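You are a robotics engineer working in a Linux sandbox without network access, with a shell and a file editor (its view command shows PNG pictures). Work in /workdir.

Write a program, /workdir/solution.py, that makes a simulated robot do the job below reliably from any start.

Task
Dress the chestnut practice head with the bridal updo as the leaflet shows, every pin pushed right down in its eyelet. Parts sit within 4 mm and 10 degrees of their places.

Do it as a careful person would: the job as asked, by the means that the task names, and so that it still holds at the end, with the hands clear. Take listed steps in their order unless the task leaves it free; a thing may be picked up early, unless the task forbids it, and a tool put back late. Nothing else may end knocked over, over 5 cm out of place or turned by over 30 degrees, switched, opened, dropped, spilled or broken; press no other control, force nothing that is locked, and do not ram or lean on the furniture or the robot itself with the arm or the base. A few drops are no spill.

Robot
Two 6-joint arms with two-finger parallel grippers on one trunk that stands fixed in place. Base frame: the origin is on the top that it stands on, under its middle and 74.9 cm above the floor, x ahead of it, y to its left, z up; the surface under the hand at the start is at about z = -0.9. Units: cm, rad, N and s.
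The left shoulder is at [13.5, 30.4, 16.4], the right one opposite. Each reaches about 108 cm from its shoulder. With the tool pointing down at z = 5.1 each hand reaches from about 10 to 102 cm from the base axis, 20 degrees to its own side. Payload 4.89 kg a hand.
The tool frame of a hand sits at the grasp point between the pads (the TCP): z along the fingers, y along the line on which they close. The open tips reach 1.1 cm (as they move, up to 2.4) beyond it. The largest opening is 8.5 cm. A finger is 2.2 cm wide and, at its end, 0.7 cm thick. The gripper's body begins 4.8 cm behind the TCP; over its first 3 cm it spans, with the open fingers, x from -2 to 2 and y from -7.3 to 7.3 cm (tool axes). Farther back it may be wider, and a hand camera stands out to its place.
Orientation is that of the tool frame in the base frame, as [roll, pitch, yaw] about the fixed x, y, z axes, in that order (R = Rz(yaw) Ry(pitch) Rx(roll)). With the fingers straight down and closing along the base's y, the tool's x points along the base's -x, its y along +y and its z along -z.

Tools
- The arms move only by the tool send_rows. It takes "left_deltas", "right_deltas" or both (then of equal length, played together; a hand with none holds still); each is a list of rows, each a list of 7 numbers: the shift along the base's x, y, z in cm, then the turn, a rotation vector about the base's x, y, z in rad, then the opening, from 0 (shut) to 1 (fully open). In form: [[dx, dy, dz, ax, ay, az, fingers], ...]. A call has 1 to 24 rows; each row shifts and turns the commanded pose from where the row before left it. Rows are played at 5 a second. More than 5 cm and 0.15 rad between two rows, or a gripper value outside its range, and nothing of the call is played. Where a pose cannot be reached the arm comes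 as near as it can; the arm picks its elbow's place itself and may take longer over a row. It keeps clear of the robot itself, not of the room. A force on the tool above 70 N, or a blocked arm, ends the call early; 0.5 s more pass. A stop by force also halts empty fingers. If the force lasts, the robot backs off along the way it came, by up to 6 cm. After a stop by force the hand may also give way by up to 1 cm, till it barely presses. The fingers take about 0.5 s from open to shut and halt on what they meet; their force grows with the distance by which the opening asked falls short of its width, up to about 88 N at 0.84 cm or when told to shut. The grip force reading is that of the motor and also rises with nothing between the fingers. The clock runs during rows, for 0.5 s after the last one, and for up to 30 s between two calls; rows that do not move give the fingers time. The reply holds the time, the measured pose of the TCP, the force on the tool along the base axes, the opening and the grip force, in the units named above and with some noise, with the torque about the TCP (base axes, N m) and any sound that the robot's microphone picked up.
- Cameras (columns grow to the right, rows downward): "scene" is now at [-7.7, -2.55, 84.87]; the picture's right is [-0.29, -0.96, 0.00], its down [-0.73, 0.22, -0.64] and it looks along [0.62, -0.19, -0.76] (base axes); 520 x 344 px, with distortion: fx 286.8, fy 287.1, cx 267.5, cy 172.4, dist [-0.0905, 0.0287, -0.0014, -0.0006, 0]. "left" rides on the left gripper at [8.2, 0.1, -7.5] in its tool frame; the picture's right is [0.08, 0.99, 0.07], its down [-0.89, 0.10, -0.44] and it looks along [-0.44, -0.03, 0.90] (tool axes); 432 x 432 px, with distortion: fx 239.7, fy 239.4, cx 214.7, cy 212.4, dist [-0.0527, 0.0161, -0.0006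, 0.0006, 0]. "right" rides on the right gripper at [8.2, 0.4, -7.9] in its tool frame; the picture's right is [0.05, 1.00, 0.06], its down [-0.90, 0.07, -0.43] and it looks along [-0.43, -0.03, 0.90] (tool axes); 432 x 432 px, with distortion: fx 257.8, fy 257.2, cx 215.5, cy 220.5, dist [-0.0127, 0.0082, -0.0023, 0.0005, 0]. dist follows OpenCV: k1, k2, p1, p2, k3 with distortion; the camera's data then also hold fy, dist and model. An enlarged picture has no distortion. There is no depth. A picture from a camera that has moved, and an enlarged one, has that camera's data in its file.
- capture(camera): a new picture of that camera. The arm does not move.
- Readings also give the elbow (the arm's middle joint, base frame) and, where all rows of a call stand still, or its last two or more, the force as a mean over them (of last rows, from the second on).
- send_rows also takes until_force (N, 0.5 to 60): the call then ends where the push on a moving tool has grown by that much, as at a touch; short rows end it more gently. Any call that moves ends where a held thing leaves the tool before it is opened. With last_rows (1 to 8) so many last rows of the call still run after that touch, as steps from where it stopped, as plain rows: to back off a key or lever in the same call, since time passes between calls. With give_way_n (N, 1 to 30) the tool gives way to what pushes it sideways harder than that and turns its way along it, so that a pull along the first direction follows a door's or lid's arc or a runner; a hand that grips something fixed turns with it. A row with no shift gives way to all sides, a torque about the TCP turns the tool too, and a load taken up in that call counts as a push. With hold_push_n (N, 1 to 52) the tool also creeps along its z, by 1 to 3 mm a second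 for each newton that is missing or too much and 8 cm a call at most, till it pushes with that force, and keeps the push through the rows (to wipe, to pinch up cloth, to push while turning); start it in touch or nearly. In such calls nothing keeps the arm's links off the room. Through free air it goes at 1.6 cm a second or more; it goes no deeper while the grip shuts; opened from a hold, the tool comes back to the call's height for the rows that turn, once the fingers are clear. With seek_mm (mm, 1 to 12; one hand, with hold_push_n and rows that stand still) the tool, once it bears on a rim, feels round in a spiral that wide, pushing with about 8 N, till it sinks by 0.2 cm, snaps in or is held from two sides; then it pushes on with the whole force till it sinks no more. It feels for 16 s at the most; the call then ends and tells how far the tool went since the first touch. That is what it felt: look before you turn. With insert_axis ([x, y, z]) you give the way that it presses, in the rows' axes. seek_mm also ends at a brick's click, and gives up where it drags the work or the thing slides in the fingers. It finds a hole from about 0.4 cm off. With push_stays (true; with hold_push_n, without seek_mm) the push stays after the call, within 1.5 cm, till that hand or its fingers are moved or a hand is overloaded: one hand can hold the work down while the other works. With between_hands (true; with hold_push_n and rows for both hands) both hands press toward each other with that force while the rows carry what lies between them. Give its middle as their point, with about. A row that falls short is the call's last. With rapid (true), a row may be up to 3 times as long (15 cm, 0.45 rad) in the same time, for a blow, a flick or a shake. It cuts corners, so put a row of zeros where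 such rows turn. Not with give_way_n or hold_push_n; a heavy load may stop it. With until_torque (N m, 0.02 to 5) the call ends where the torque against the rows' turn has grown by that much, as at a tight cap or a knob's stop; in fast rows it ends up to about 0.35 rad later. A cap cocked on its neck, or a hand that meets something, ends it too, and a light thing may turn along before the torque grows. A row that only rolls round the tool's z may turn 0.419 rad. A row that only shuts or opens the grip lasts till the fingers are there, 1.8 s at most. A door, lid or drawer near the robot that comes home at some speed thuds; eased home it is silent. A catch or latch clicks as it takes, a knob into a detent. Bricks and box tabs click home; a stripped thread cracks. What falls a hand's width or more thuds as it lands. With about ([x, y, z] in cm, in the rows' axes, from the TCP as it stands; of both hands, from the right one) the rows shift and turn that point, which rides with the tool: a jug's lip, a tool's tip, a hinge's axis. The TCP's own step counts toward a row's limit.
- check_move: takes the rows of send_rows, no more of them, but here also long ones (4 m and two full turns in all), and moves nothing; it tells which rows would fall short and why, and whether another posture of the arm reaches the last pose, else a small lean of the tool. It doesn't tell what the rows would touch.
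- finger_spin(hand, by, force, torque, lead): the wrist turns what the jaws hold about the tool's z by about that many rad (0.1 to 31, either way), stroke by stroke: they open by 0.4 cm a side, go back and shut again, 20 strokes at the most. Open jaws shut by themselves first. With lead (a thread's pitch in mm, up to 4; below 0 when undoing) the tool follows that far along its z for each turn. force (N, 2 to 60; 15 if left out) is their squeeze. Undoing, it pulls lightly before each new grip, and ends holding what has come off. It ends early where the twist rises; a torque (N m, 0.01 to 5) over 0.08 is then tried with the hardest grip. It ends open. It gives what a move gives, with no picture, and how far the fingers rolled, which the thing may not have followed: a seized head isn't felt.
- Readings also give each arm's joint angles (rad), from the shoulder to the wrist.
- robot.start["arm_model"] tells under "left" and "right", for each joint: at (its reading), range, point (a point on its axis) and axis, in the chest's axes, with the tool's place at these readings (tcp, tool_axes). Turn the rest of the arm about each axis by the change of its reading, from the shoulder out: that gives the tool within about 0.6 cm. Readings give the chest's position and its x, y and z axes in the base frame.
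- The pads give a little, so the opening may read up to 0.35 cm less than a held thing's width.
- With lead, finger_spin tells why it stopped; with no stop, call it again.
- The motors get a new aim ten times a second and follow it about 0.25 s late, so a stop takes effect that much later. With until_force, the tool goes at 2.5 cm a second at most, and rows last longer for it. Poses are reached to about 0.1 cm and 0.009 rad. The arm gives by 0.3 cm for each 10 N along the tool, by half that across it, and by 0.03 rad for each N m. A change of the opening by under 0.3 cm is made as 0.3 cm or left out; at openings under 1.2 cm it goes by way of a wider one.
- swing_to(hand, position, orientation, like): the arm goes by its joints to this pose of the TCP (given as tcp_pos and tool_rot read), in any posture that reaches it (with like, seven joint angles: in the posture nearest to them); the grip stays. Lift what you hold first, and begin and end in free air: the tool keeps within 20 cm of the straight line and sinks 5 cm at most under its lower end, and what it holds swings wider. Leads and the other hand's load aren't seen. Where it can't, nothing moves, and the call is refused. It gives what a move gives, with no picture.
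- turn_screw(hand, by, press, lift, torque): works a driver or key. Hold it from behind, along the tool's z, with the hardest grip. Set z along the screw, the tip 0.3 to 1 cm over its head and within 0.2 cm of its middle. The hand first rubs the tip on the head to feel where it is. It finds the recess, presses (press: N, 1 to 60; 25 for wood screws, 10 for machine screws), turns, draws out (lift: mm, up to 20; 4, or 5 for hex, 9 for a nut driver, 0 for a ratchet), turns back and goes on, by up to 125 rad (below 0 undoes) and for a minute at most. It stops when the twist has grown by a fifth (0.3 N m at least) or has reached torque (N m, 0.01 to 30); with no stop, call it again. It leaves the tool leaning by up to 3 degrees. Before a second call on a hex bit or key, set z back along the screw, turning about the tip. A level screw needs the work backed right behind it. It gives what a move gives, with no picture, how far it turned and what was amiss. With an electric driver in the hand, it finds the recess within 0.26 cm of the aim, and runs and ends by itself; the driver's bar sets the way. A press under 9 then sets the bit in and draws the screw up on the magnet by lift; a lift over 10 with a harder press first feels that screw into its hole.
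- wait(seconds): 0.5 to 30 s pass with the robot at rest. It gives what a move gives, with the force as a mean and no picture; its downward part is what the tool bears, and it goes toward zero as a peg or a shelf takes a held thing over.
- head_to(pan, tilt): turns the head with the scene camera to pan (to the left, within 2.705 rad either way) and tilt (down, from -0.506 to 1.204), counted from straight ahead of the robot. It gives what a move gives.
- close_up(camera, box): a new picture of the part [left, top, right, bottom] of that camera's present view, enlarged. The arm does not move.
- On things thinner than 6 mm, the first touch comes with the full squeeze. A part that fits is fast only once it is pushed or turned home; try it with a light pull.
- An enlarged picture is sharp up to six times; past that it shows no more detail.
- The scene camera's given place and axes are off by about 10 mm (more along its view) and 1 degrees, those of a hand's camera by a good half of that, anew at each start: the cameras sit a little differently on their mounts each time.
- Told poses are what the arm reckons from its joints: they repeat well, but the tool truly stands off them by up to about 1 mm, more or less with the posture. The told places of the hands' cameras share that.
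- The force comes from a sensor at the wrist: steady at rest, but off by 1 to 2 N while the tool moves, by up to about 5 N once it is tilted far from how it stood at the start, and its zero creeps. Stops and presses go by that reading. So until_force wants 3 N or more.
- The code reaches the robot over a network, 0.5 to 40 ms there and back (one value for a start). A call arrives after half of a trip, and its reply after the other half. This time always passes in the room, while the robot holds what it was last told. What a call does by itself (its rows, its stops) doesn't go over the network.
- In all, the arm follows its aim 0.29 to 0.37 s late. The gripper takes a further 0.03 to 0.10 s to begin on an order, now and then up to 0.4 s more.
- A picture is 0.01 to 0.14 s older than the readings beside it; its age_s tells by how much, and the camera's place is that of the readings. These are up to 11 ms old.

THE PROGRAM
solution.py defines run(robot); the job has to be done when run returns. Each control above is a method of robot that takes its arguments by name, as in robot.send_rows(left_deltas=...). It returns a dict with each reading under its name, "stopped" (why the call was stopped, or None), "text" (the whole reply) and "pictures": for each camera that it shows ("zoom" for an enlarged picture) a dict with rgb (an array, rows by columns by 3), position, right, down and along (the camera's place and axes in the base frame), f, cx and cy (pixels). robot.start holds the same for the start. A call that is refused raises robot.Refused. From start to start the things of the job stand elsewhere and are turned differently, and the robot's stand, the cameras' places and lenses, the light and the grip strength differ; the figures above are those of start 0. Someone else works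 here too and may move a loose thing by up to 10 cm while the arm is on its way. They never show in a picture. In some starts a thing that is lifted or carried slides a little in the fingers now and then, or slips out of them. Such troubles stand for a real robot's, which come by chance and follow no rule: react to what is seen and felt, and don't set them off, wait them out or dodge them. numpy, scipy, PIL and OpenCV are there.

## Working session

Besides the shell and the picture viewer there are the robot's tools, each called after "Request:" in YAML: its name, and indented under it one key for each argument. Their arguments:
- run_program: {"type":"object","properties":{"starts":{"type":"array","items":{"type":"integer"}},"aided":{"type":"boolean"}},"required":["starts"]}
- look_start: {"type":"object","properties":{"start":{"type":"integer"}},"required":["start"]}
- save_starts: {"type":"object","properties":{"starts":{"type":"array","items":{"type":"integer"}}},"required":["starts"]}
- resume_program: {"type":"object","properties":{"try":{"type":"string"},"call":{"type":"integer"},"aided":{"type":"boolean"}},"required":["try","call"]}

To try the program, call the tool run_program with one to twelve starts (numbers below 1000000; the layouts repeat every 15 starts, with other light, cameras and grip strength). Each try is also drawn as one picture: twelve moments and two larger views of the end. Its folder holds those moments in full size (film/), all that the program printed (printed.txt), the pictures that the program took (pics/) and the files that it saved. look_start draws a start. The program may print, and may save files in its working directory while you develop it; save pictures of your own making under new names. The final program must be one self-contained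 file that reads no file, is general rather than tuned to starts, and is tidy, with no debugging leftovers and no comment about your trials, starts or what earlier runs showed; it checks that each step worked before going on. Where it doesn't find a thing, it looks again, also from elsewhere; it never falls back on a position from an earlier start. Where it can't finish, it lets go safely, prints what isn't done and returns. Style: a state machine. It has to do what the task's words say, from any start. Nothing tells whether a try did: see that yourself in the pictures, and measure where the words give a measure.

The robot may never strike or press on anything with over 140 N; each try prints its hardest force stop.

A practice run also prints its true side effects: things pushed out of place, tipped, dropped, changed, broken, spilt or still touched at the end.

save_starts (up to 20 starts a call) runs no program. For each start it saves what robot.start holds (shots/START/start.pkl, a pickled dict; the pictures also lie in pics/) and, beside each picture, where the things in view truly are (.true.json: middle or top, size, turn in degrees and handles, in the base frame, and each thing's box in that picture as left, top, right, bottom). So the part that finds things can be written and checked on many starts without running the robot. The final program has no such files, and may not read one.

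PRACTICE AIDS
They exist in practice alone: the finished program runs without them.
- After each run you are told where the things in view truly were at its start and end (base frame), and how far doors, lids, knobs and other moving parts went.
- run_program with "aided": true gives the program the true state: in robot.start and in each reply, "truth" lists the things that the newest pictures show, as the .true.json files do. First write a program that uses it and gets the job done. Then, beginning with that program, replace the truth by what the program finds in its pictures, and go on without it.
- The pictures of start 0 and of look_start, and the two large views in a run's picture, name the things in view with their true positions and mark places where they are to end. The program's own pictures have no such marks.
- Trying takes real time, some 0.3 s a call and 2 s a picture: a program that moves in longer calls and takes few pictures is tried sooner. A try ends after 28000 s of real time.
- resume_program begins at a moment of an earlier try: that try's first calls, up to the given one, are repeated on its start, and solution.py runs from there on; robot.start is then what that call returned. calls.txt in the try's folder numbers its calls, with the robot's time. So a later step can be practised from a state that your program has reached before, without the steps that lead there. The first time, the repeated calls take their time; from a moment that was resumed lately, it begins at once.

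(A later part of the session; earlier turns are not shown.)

View /workdir/tmp/a.png

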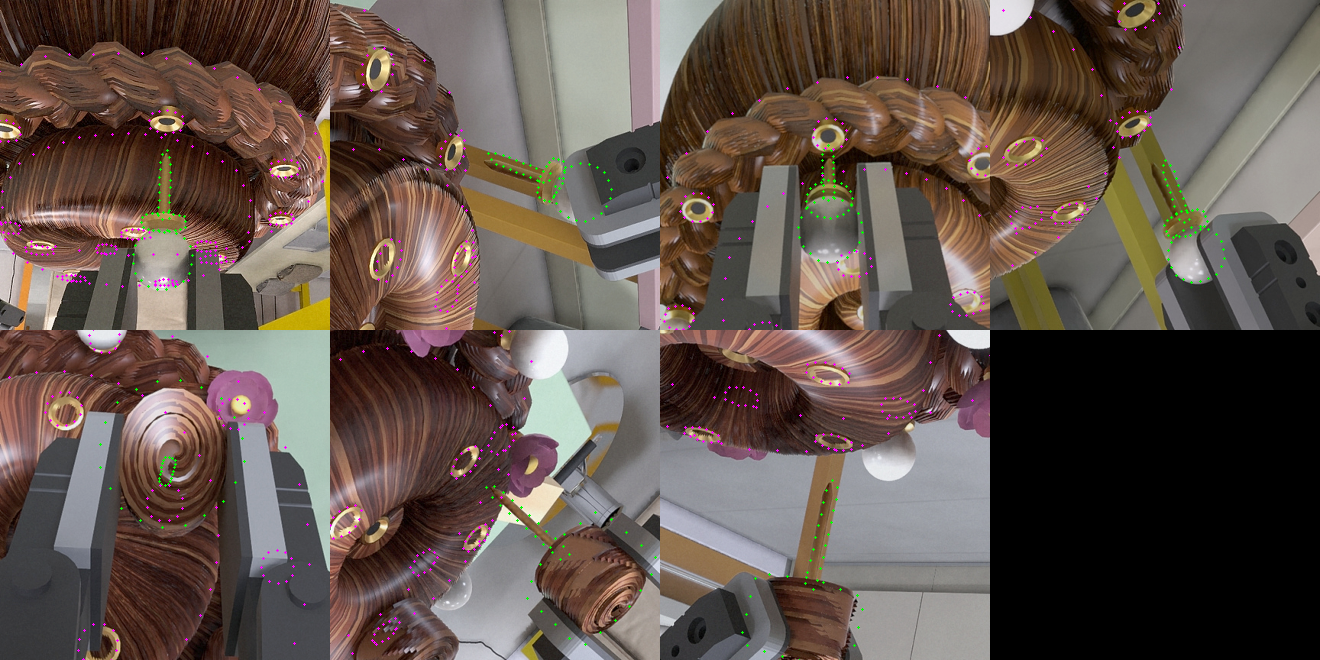

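```bash
cd /workdir && wc -l src/*.py && cat src/a_core.py
```

```text
   299 src/a_core.py
    81 src/b_cam.py
   202 src/c_see.py
   217 src/d_shape.py
    20 src/dbg.py
    67 src/dbg2.py
   206 src/e_find.py
   266 src/f_arm.py
   110 src/g_bench.py
   241 src/g_plan.py
   366 src/h_job.py
    10 src/x.py
    38 src/x0.py
    66 src/x1.py
    24 src/x2.py
    19 src/x3.py
    72 src/x4.py
  2304 total
"""Dresses the practice head with the bridal updo.

Units are cm, rad and N; all places are in the robot's base frame unless a name says otherwise.
"""
import itertools

import cv2
import numpy as np
from scipy import ndimage, optimize
from scipy.spatial.transform import Rotation

HANDS = ("left", "right")
UP = np.array([0.0, 0.0, 1.0])
TOOL_DOWN = np.diag([-1.0, 1.0, -1.0])
MAX_OPENING = 8.5
FINGER_HALF_WIDTH = 1.1
FINGER_PROFILE = ((0, 0.7), (0.6, 1.1), (1.1, 1.35), (1.8, 1.35), (2.6, 1.35), (3.4, 1.35))
EYELET_RADIUS = 0.47


class Setback(Exception):
    """A step did not work out; the state machine decides how to go on."""


class Mislaid(Setback):
    """A thing is not where it was thought to be."""


# ---------------------------------------------------------------- small geometry

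def unit(v):
    v = np.asarray(v, float)
    return v / np.maximum(norm(v), 1e-12)[..., None]


def norm(v):
    return np.sqrt(dot(v, v))


def dot(a, b):
    return np.einsum("...i,...i->...", a, b)


def turn(axis, angle):
    """Rotation matrices about an axis, one for each angle."""
    return Rotation.from_rotvec(unit(axis) * np.asarray(angle, float)[..., None]).as_matrix()


def heading(angle):
    """Level unit vectors at these angles from the base's x."""
    angle = np.asarray(angle, float)
    return np.stack([np.cos(angle), np.sin(angle), np.zeros_like(angle)], -1)


def bearing(v):
    return np.arctan2(v[..., 1], v[..., 0])


def wrap(angle, period=2 * np.pi):
    return (angle + period / 2) % period - period / 2


def angle_between(a, b):
    return np.arccos(np.clip(dot(unit(a), unit(b)), -1, 1))


def across(axis):
    """Two unit vectors square to an axis and to each other; the first is level."""
    first = np.cross(UP, axis) if abs(axis[2]) < 0.999 else np.cross([0, 1.0, 0], axis)
    return unit(first), unit(np.cross(axis, first))


def frame_along(axis):
    """Axes whose z is the given one and whose y is level."""
    level, third = across(axis)
    return np.stack([-third, level, axis], 1)


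def upright(axes):
    """The axes after the least turn that makes their z point up."""
    return turn(np.cross(axes[:, 2], UP), angle_between(axes[:, 2], UP)) @ axes


def turn_between(first, second):
    return Rotation.from_matrix(second @ first.T).as_rotvec()


def grid(*ranges):
    """All combinations of the values, as one flat array for each range."""
    return [g.ravel() for g in np.meshgrid(*ranges, indexing="ij")]


def other(hand):
    return HANDS[1 - HANDS.index(hand)]


# ---------------------------------------------------------------- obstacles

class Box:
    def __init__(self, centre, axes, size):
        self.centre, self.axes = np.asarray(centre, float), np.asarray(axes, float)
        self.half = np.asarray(size, float) / 2
        self.reach = norm(self.half)

    def distance(self, points):
        out = np.abs((points - self.centre) @ self.axes) - self.half
        return norm(np.maximum(out, 0)) + np.minimum(out.max(-1), 0)

    def corners(self):
        return self.centre + (np.array(list(itertools.product((-1, 1), repeat=3))) * self.half) @ self.axes.T


class Cylinder:
    def __init__(self, start, end, radius, rounding=0.0):
        start, end = np.asarray(start, float), np.asarray(end, float)
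        self.centre, self.axis, self.half = (start + end) / 2, unit(end - start), norm(end - start) / 2
        self.radius, self.rounding = radius, rounding
        self.reach = np.hypot(self.half, radius)

    def distance(self, points):
        offset = points - self.centre
        along = offset @ self.axis
        side = np.sqrt(np.maximum(dot(offset, offset) - along ** 2, 0)) - self.radius + self.rounding
        end = np.abs(along) - self.half + self.rounding
        return (np.hypot(np.maximum(side, 0), np.maximum(end, 0))
                + np.minimum(np.maximum(side, end), 0) - self.rounding)


class Turned:
    """A solid of revolution; `section` tells the distance from it in a plane through its axis."""

    def __init__(self, section, centre, axis):
        self.section, self.centre, self.axis, self.reach = section, centre, axis, section.reach

    def distance(self, points):
        offset = points - self.centre
        along = offset @ self.axis
        return self.section.distance(np.sqrt(np.maximum(dot(offset, offset) - along ** 2, 0)), along)


class Section:
    """A table of distances from a polygon of (height, radius) corners."""
    STEP = 0.04

    def __init__(self, corners):
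        self.reach = norm(corners).max()
        self.low = np.array([corners[:, 0].min() - 11, 0])
        size = ((corners.max(0) + 11 - self.low) / self.STEP).astype(int)
        inside = np.zeros(size[::-1], np.uint8)
        cv2.fillPoly(inside, [np.round((corners - self.low) / self.STEP).astype(np.int32)], 1)
        outer, inner = (cv2.distanceTransform(mask, cv2.DIST_L2, 0) for mask in (1 - inside, inside))
        self.table = (outer - inner) * self.STEP

    def distance(self, radii, heights):
        return sample(self.table, (np.stack([heights, radii], -1) - self.low) / self.STEP)


class Balls:
    def __init__(self, centres, radii):
        self.centres, self.radii = centres, radii
        self.centre = centres.mean(0)
        self.reach = (norm(centres - self.centre) + radii).max()

    def distance(self, points):
        squares = dot(points, points)[:, None] - 2 * points @ self.centres.T + dot(self.centres, self.centres)
        return (np.sqrt(np.maximum(squares, 0)) - self.radii).min(1)


def clearance(centres, radii, obstacles, enough=4.0):
    """The least gap between each set of balls (sets by balls by 3) and the obstacles, up to `enough`."""
    flat = centres.reshape(-1, 3)
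    flat_radii = np.tile(radii, len(centres))
    squares = dot(flat, flat)
    gaps = np.full(len(flat), enough, float)
    low, high = (f(np.ascontiguousarray(flat.T), 1, initial=edge) for f, edge in ((np.min, 1e3), (np.max, -1e3)))
    for thing in obstacles:
        if norm(np.clip(thing.centre, low, high) - thing.centre) > thing.reach + enough + radii.max():
            continue
        near = np.flatnonzero(squares - 2 * flat @ thing.centre + thing.centre @ thing.centre
                              < (thing.reach + enough + flat_radii) ** 2)
        if len(near):
            gaps[near] = np.minimum(gaps[near], thing.distance(flat[near]) - flat_radii[near])
    return gaps.reshape(len(centres), len(radii)).min(1)


# ---------------------------------------------------------------- the arm's shape and joints

def tip_reach(opening):
    """How far the fingertips stand beyond the TCP; the fingers swing on a linkage."""
    return np.sqrt(5.7 ** 2 - (opening / 2 - 0.6) ** 2) - 3.28


def finger_corners(opening, side, spare):
    """Points (tool frame) that span one finger, with some to spare."""
    return np.array([(x, side * (opening / 2 + y), tip_reach(opening) + spare - z)
                     for z, thick in FINGER_PROFILE + ((6.0, 2.4),) for y in (-spare, thick + spare)
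                     for x in (-FINGER_HALF_WIDTH - spare, FINGER_HALF_WIDTH + spare)])


def hand_balls(opening, fine):
    """Balls (tool frame) that cover the gripper and its camera; `fine` traces the fingertips exactly."""
    half, tip = opening / 2, tip_reach(opening)
    balls = []
    for side in (-1, 1):
        if fine:
            balls += [(x, side * (half + y), tip - z, 0.0) for x in np.linspace(-1.1, 1.1, 5)
                      for z, thick in FINGER_PROFILE for y in (0, thick)]
        else:
            balls += [(0, side * (half + y), tip - z, r) for y, z, r in ((0.4, 0.6, 1.35), (0.7, 2.4, 1.5))]
        knuckle, elbow = np.array([half + 2.4, tip - 5.1]), np.array([5.4 + 0.2 * half, -7.0 - 0.3 * half])
        joints = [(half + 0.8, tip - 4.4), (half + 0.8, tip - 5.8), *np.linspace(knuckle, elbow, 4)]
        balls += [(x, side * y, z, 1.05) for x in (-0.9, 0.9) for y, z in joints]
        balls += [(0, side * 3.2, -7.8, 2.6)]
    balls += [(0, 0, -7.4, 2.8), (0, 0, -10.4, 4.3), (0, 0, -13.0, 4.4)]
    balls += [(5.5, 0, -10.4, 2.2), (8.4, 0, -9.4, 3.0), (-4.2, 0, -10.2, 2.7)]
    balls = np.array(balls)
    return balls[:, :3], balls[:, 3]


class Linkage:
    """Closed-form kinematics of one arm, elbow up.

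    A posture is (swing, shoulder, elbow, wrist pitch, wrist yaw, roll); all methods take many at once.
    """
    LOW = np.array([-1.7, -0.9, 0.2, -1.05, -1.25, -2.9])
    HIGH = np.array([1.7, 1.6, 2.62, 3.4, 1.25, 2.9])
    WEIGHT = np.array([3.0, 3.0, 1.5, 1.0, 1.0, 0.7])

    def __init__(self, model, chest):
        points, axes = np.array(model["point"]) + chest, unit(model["axis"])
        side, tool_z = axes[1], np.array(model["tool_axes"][2])
        self.base = points[0]
        self.upper_side, self.fore_side, self.wrist_side = (points[[1, 3, 5]] - self.base) @ side
        self.upper = norm(np.cross(points[3] - points[1], side))
        self.fore = norm(np.cross(points[4] - points[3], side))
        self.wrist = (points[6] - points[5]) @ unit(np.cross(tool_z, side))
        self.tool = (np.array(model["tcp"]) + chest - points[5]) @ tool_z

    def solve(self, places, axes):
        """Postures for tool poses, and which of them exist within the joints' ranges."""
        tool_z = axes[..., 2]
        wrist = places - self.tool * tool_z - self.base
        swing = bearing(wrist) - np.arcsin(np.clip(self.wrist_side / norm(wrist[..., :2]), -1, 1))
        out, side = heading(swing), heading(swing + np.pi / 2)
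        link = unit(np.cross(tool_z, side))
        end = wrist - self.wrist * link
        r, h = dot(end, out), end[..., 2]
        elbow = np.arccos(np.clip((r * r + h * h - self.upper ** 2 - self.fore ** 2)
                                  / (2 * self.upper * self.fore), -1, 1))
        shoulder = np.arctan2(r, h) - np.arctan2(self.fore * np.sin(elbow), self.upper + self.fore * np.cos(elbow))
        pitch = shoulder + elbow - np.arctan2(-link[..., 2], dot(link, out))
        postures = np.stack([swing, shoulder, elbow, pitch, np.arcsin(np.clip(dot(tool_z, side), -1, 1)),
                             np.arctan2(dot(axes[..., 1], link), -dot(axes[..., 0], link))], -1)
        return postures, np.all((postures > self.LOW) & (postures < self.HIGH), -1)

    def _chain(self, postures):
        swing, shoulder, elbow, pitch, yaw, roll = np.moveaxis(postures, -1, 0)[..., None]
        out, side = heading(swing[..., 0]), heading(swing[..., 0] + np.pi / 2)
        bend = shoulder + elbow
        middle = self.base + self.upper * (np.sin(shoulder) * out + np.cos(shoulder) * UP)
        end = middle + self.fore * (np.sin(bend) * out + np.cos(bend) * UP)
        link = np.cos(bend - pitch) * out - np.sin(bend - pitch) * UP
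        z = np.cos(yaw) * np.cross(side, link) + np.sin(yaw) * side
        x = -np.cos(roll) * link + np.sin(roll) * np.cross(link, z)
        wrist = end + self.wrist_side * side + self.wrist * link
        return side, middle, end, link, wrist, np.stack([x, np.cross(z, x), z], -1)

    def pose(self, postures):
        *_, wrist, axes = self._chain(postures)
        return wrist + self.tool * axes[..., 2], axes

    def balls(self, postures):
        """Balls that cover the links, with a little to spare."""
        side, middle, end, link, wrist, axes = self._chain(postures)
        inward = np.sign(self.wrist_side) * side
        balls = [(self.base + (middle - self.base) * t + self.upper_side * side, 6.0)
                 for t in np.linspace(0.35, 0.85, 8)]
        balls += [(middle + d * inward, 6.8) for d in (0, 4, 8, 12, 16)]
        balls += [(middle + (end - middle) * t + self.fore_side * side, 5.8 if t < 0.2 else 4.9)
                  for t in np.linspace(0.08, 0.92, 12)]
        balls += [(end + d * inward, 5.0) for d in (-2.5, 1, 5, 9)]
        balls += [(wrist - d * link, 5.0) for d in (4, 7, 10, 13)]
        balls += [(wrist + d * axes[..., 2], 5.0) for d in (-3, 0, 4, 8)]
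        return np.stack([b[0] for b in balls], -2), np.array([b[1] for b in balls])

    def folded(self, postures):
        """Whether the hand comes too near its own forearm."""
        side, middle, end, _, wrist, axes = self._chain(postures)
        inward = np.sign(self.wrist_side) * side
        hand = np.array([(0, 0, -13, 4.4), (0, 5.1, -6.3, 2.3), (0, -5.1, -6.3, 2.3), (0, 4.6, -1, 1.3),
                         (0, -4.6, -1, 1.3), (8.7, 0, -8.6, 1.0)])
        points = wrist[:, None] + (hand[:, :3] + [0, 0, self.tool]) @ axes.transpose(0, 2, 1)
        near = np.zeros(len(postures), bool)
        for start, stop in ((middle, end), (end - 2.5 * inward, end + 9 * inward)):
            span, offset = (stop - start)[:, None], points - start[:, None]
            share = np.clip(dot(offset, span) / dot(span, span), 0, 1)
            near |= np.any(norm(offset - share[..., None] * span) < hand[:, 3] + 7.6, 1)
        return near
```

```bash
cd /workdir && cat src/b_cam.py src/c_see.py
```

```text
# ---------------------------------------------------------------- pictures

class Picture:
    """One picture with its camera. `fix` is the mount's error: a shift and a turn in the camera's axes."""

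    def __init__(self, data, fix, palette=None):
        self.palette, self.maps = palette, {}
        self.rgb = np.ascontiguousarray(data["rgb"], dtype=np.uint8)
        self.told_place = np.array(data["position"], float)
        told = np.stack([data["right"], data["down"], data["along"]], 1)
        self.told_axes = Rotation.from_matrix(told).as_matrix()
        self.focal = np.array([data["f"], data.get("fy", data["f"])], float)
        self.middle = np.array([data["cx"], data["cy"]], float)
        self.size = np.array(self.rgb.shape[1::-1])
        self.masked = np.pad(np.zeros(self.size[::-1] - 2, np.uint8), 1, constant_values=1)
        if data.get("dist") is not None:
            self.rgb = self._undistorted(np.array(data["dist"], float))
        self.correct(fix)

    def _undistorted(self, distortion):
        matrix = np.array([[self.focal[0], 0, self.middle[0]], [0, self.focal[1], self.middle[1]], [0, 0, 1]])
        maps = cv2.initUndistortRectifyMap(matrix, distortion, None, matrix, tuple(self.size.tolist()), cv2.CV_32FC1)
        return cv2.remap(self.rgb, *maps, cv2.INTER_LINEAR, borderMode=cv2.BORDER_REPLICATE)

    def correct(self, fix):
        self.place = self.told_place + self.told_axes @ fix[:3]
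        self.axes = self.told_axes @ Rotation.from_rotvec(fix[3:]).as_matrix()

    def material(self, name):
        """For each pixel, how likely it shows this material, followed by its three colour values; NaN if masked."""
        if name not in self.maps:
            self.maps[name] = self.palette.material(self.rgb, name)
            self.maps[name][self.masked > 0] = np.nan
        return self.maps[name]

    def mask(self, points):
        """Leaves out the part of the picture that the hull of these points covers."""
        points = points[self.depth(points) > 2]
        if len(points) > 2:
            cv2.fillConvexPoly(self.masked, cv2.convexHull(self.project(points).astype(np.int32)), 1)
            self.maps = {}

    def depth(self, points):
        return (points - self.place) @ self.axes[:, 2]

    def project(self, points):
        local = (points - self.place) @ self.axes
        return self.middle + self.focal * local[..., :2] / np.maximum(local[..., 2:], 0.1)

    def pixels_per_cm(self, point):
        return self.focal[0] / self.depth(point)

    def ray(self, pixels):
        flat = (np.asarray(pixels, float) - self.middle) / self.focal
        return unit(np.concatenate([flat, np.ones_like(flat[..., :1])], -1) @ self.axes.T)

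    def on_plane(self, pixels, point, normal=UP):
        rays = self.ray(pixels)
        return self.place + rays * (((point - self.place) @ normal) / (rays @ normal))[..., None]

    def shows(self, points, border=0):
        pixels = self.project(points)
        return np.all((pixels >= border) & (pixels <= self.size - 1 - border), -1) & (self.depth(points) > 1)


def sample(image, pixels):
    """Bilinear values of a float image at pixels (any shape by 2)."""
    flat = pixels.reshape(-1, 2).astype(np.float32)
    padded = np.concatenate([flat, np.zeros((-len(flat) % 256, 2), np.float32)]).reshape(-1, 256, 2)
    values = cv2.remap(image, padded, None, cv2.INTER_LINEAR, borderMode=cv2.BORDER_REPLICATE)
    return values.reshape((-1,) + image.shape[2:])[:len(flat)].reshape(pixels.shape[:-1] + image.shape[2:])


def meet(origins, rays):
    """The point nearest to several rays, and its greatest distance from one."""
    origins, rays = np.asarray(origins), np.asarray(rays)
    off_ray = np.eye(3) - rays[:, :, None] * rays[:, None, :]
    point = np.linalg.lstsq(off_ray.sum(0), np.einsum("nij,nj->i", off_ray, origins), rcond=None)[0]
    return point, norm(np.einsum("nij,nj->ni", off_ray, point - origins)).max()


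# ---------------------------------------------------------------- colours

def tones(picture, blur=0.8):
    """Redness, blueness (log ratios to green) and log brightness of each pixel."""
    logs = np.log(cv2.GaussianBlur(picture.rgb.astype(np.float32), (0, 0), blur) + 6)
    return np.stack([logs[..., 0] - logs[..., 1], logs[..., 2] - logs[..., 1], logs.mean(-1)], -1)


def commonest_green(values):
    """The tone of the green table top: the commonest one among the greener of the given tones."""
    greener = values[values[:, 0] <= np.percentile(values[:, 0], 5) + 0.12]
    tone = np.median(greener, 0)
    for _ in range(3):
        tone = np.median(values[norm(values[:, :2] - tone[:2]) < 0.07], 0)
    return tone


def ramp(values, zero, one):
    return np.clip((values - zero) / (one - zero), 0, 1)


def middle(values):
    """The median of complex numbers."""
    return np.median(values.real) + 1j * np.median(values.imag)


class Palette:
    """How one camera shows colours: the table top counts as white, and the head's hair as hue 0 and saturation 1."""
    # Hues (degrees) and saturations at which a material begins, is sure, is still sure, and ends.
    RANGES = {"hair": ((-24, -14, 10, 18), (0.25, 0.7, 3, 4)),
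              "wood": ((-14, -5, 32, 42), (0.2, 0.32, 3, 4)),
              "brass": ((4, 13, 50, 65), (0.22, 0.5, 3, 4)),
              "stem": ((45, 60, 115, 135), (0.2, 0.35, 3, 4)),
              "rose": ((-50, -40, -20, -11), (0.25, 0.55, 3, 4)),
              "blossom": ((-85, -65, -20, -10), (0.22, 0.4, 3, 4)),
              "card": ((-150, -125, -20, 5), (0.04, 0.08, 0.3, 0.4))}
    # For a whole pearl and for its lit side: the log brightness, from the picture's median, where it begins and is sure.
    LIGHTS = {"pearl": (-1.0, -0.6), "gleam": (-0.15, 0.4)}

    def __init__(self):
        self.white, self.hair = np.ones(3, np.float32), 1.0

    def chroma(self, rgb):
        """Colours as complex numbers: the angle is the hue and the length the saturation."""
        rgb = rgb / self.white
        return rgb @ (np.exp(2j * np.pi / 3 * np.arange(3)) / self.hair).astype(np.complex64) / (rgb.mean(-1) + 0.05)

    def learn(self, hair, table):
        self.white, self.hair = np.median(table, 0), 1.0
        self.hair = middle(self.chroma(hair))

    def material(self, rgb, name):
        rgb = cv2.GaussianBlur(rgb.astype(np.float32), (0, 0), 0.8)
        chroma, light = self.chroma(rgb), np.log((rgb / self.white).mean(-1) + 0.05)
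        saturation = np.abs(chroma)
        if name in self.LIGHTS:
            likely = ramp(saturation, 0.38, 0.26) * ramp(light - np.median(light), *self.LIGHTS[name])
        else:
            hues, saturations = self.RANGES[name]
            likely = (np.interp(np.degrees(np.angle(chroma)), hues, (0, 1, 1, 0))
                      * np.interp(saturation, saturations, (0, 1, 1, 0)))
        return np.stack([likely, chroma.real, chroma.imag, 0.35 * light], -1).astype(np.float32)


def pixel_grid(picture):
    return np.stack(np.meshgrid(np.arange(picture.size[0]), np.arange(picture.size[1])), -1).astype(float)


def opened(mask, size):
    return cv2.morphologyEx(mask.astype(np.uint8), cv2.MORPH_OPEN, disc(size)).astype(bool)


def closed(mask, size):
    return cv2.morphologyEx(mask.astype(np.uint8), cv2.MORPH_CLOSE, disc(size)).astype(bool)


def disc(size):
    size = int(size) // 2 * 2 + 1
    return cv2.getStructuringElement(cv2.MORPH_ELLIPSE, (size, size))


def largest_patch(mask):
    labels, count = ndimage.label(mask)
    return labels == 1 + np.argmax(np.bincount(labels.ravel())[1:]) if count else mask


def find_head_roughly(picture):
    """The head's place and the table's direction from a scene picture, or None."""
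    tone = tones(picture)
    ground = picture.on_plane(pixel_grid(picture), np.zeros(3))
    ahead = (ground[..., 0] > 30) & (ground[..., 0] < 100) & (np.abs(ground[..., 1]) < 50)
    tone -= commonest_green(tone[ahead])
    top = largest_patch(opened(norm(tone[..., :2]) < 0.1, 3) & (norm(ground) < 150))
    direction = wrap(np.radians(cv2.minAreaRect(ground[top][:, :2].astype(np.float32))[2]), np.pi / 2)

    hair = closed((tone[..., 0] > 0.35) & (tone[..., 2] < -0.2), 5).astype(np.float32)
    black = (tone[..., 2] < -0.8).astype(np.float32)
    x, y = grid(np.arange(50, 110, 0.5), np.arange(-50, 50, 0.5))
    places = np.stack([x, y, np.zeros_like(x)], 1)[:, None]
    cap = np.vstack([heading(np.pi + np.linspace(-1.6, 1.6, 9)) * radius + height * UP
                     for radius, height in ((2, 20.5), (5, 20.0), (7, 18.5), (8, 16.5))])
    foot = heading(np.pi + np.linspace(-1.3, 1.3, 9)) * 5.5 + 0.5 * UP
    scores = sample(hair, picture.project(places + cap)).mean(1) + sample(black, picture.project(places + foot)).mean(1)
    if scores.max() < 1.3:
        return None
    return places[scores > scores.max() - 0.08, 0].mean(0), direction


# ---------------------------------------------------------------- eyelets

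def from_above(picture, centre, width, step):
    """The picture laid flat on the level plane through `centre`: its colours and their places."""
    marks = np.arange(-width / 2, width / 2 + step / 2, step)
    places = centre + np.stack([*np.meshgrid(marks, marks), np.zeros((len(marks),) * 2)], -1)
    blur = max(0.5, 0.4 * step * picture.pixels_per_cm(centre))
    return sample(cv2.GaussianBlur(picture.rgb.astype(np.float32), (0, 0), blur), picture.project(places)), places


def brassiness(rgb):
    """High on brass, low on hair."""
    return np.log(rgb + 6) @ np.array([-1.0, 2.0, -0.3], np.float32)


def eyelet_scores(rgb, step, radius):
    """How much each place of a flat picture looks like the middle of an eyelet."""
    marks = np.arange(-int(1.7 * radius / step), int(1.7 * radius / step) + 1) * step / radius
    x, y = np.meshgrid(marks, marks)
    r, brass = np.hypot(x, y), brassiness(rgb)

    def mean_over(mask):
        return cv2.filter2D(brass, -1, (mask / mask.sum()).astype(np.float32))

    hole = mean_over(r < 0.4)
    sectors = []
    for angle in np.arange(6) * np.pi / 3:
        sector = np.abs(wrap(np.arctan2(y, x) - angle)) < 0.6
        rim = mean_over(sector & (r > 0.62) & (r < 0.98))
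        sectors.append(np.minimum(rim - mean_over(sector & (r > 1.15) & (r < 1.6)), rim - hole))
    return np.sort(sectors, 0)[:4].mean(0)


def eyelet_rim(picture, centre, radius):
    """The middle and radius of the rim near `centre`, on its level plane, or None."""
    spokes = heading(np.arange(48) * np.pi / 24)
    brass = brassiness(cv2.GaussianBlur(picture.rgb.astype(np.float32), (0, 0), 0.6))
    for spread in (0.35, 0.15):
        radii = radius * np.arange(0.5, 1.5, 0.02)
        falls = -ndimage.gaussian_filter1d(sample(brass, picture.project(centre + spokes[:, None] * radii[:, None])),
                                           2.5, axis=1, order=1, mode="nearest")
        found = radii[np.argmax(np.where(np.abs(radii / radius - 1) < spread, falls, -1), 1)]
        fit = optimize.least_squares(lambda c: spokes[:, :2] @ c[:2] + c[2] - found, [0, 0, np.median(found)],
                                     loss="cauchy", f_scale=0.02)
        centre, radius = centre + [*fit.x[:2], 0], fit.x[2]
    return (centre, radius) if np.mean(np.abs(fit.fun) < 0.035) > 0.55 else None


def find_eyelet(picture, near, width):
    """The eyelet that shows best within a square round `near`: its middle on that level, or None."""
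    rgb, places = from_above(picture, near, width, 0.05)
    radii = EYELET_RADIUS * np.array([0.8, 0.9, 1.0, 1.12, 1.25])
    scores = np.array([eyelet_scores(rgb, 0.05, radius) for radius in radii]) * picture.shows(places, 8)
    size, *at = np.unravel_index(scores.argmax(), scores.shape)
    rim = eyelet_rim(picture, places[tuple(at)], radii[size]) if scores.max() > 0.15 else None
    return None if rim is None else rim[0]


class MountFit:
    """Finds a hand camera's mounting error, and one fixed point, from many views of that point."""
    SPREAD = np.array([0.5, 0.5, 0.8, 0.012, 0.012, 0.012, 5.0, 5.0, 5.0])
    NOISE = 0.03

    def __init__(self, point):
        self.guess = np.r_[np.zeros(6), point]
        self.fix, self.point = np.zeros(6), point
        self.covariance = np.diag(self.SPREAD ** 2)
        self.views, self.misses = [], np.zeros(0)

    def _errors(self, values):
        errors = [(values - self.guess) / self.SPREAD]
        for picture, pixel in self.views:
            picture.correct(values[:6])
            errors.append((picture.project(values[6:]) - pixel) / picture.pixels_per_cm(values[6:]) / self.NOISE)
        return np.concatenate(errors)

    def add(self, picture, pixel):
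        self.views.append((picture, pixel))
        fit = optimize.least_squares(self._errors, np.r_[self.fix, self.point], x_scale=self.SPREAD,
                                     loss="soft_l1", f_scale=2.5)
        self.fix, self.point = fit.x[:6], fit.x[6:]
        self.covariance = np.linalg.inv(fit.jac.T @ fit.jac)
        self.misses = norm(self._errors(fit.x)[9:].reshape(-1, 2)) * self.NOISE

    def gain(self, eyes, eye_axes):
        """How much a view from each of these camera poses would tell."""
        local = np.einsum("ni,nij->nj", self.point - eyes, eye_axes)
        ray = unit(local)
        slopes = np.concatenate([np.broadcast_to(-np.eye(3), eye_axes.shape), np.cross(np.eye(3), local[:, None]),
                                 eye_axes.transpose(0, 2, 1)], -1)
        slopes = (np.eye(3) - ray[:, :, None] * ray[:, None]) @ slopes / self.NOISE
        return np.linalg.slogdet(np.eye(3) + slopes @ self.covariance @ slopes.transpose(0, 2, 1))[1]
```

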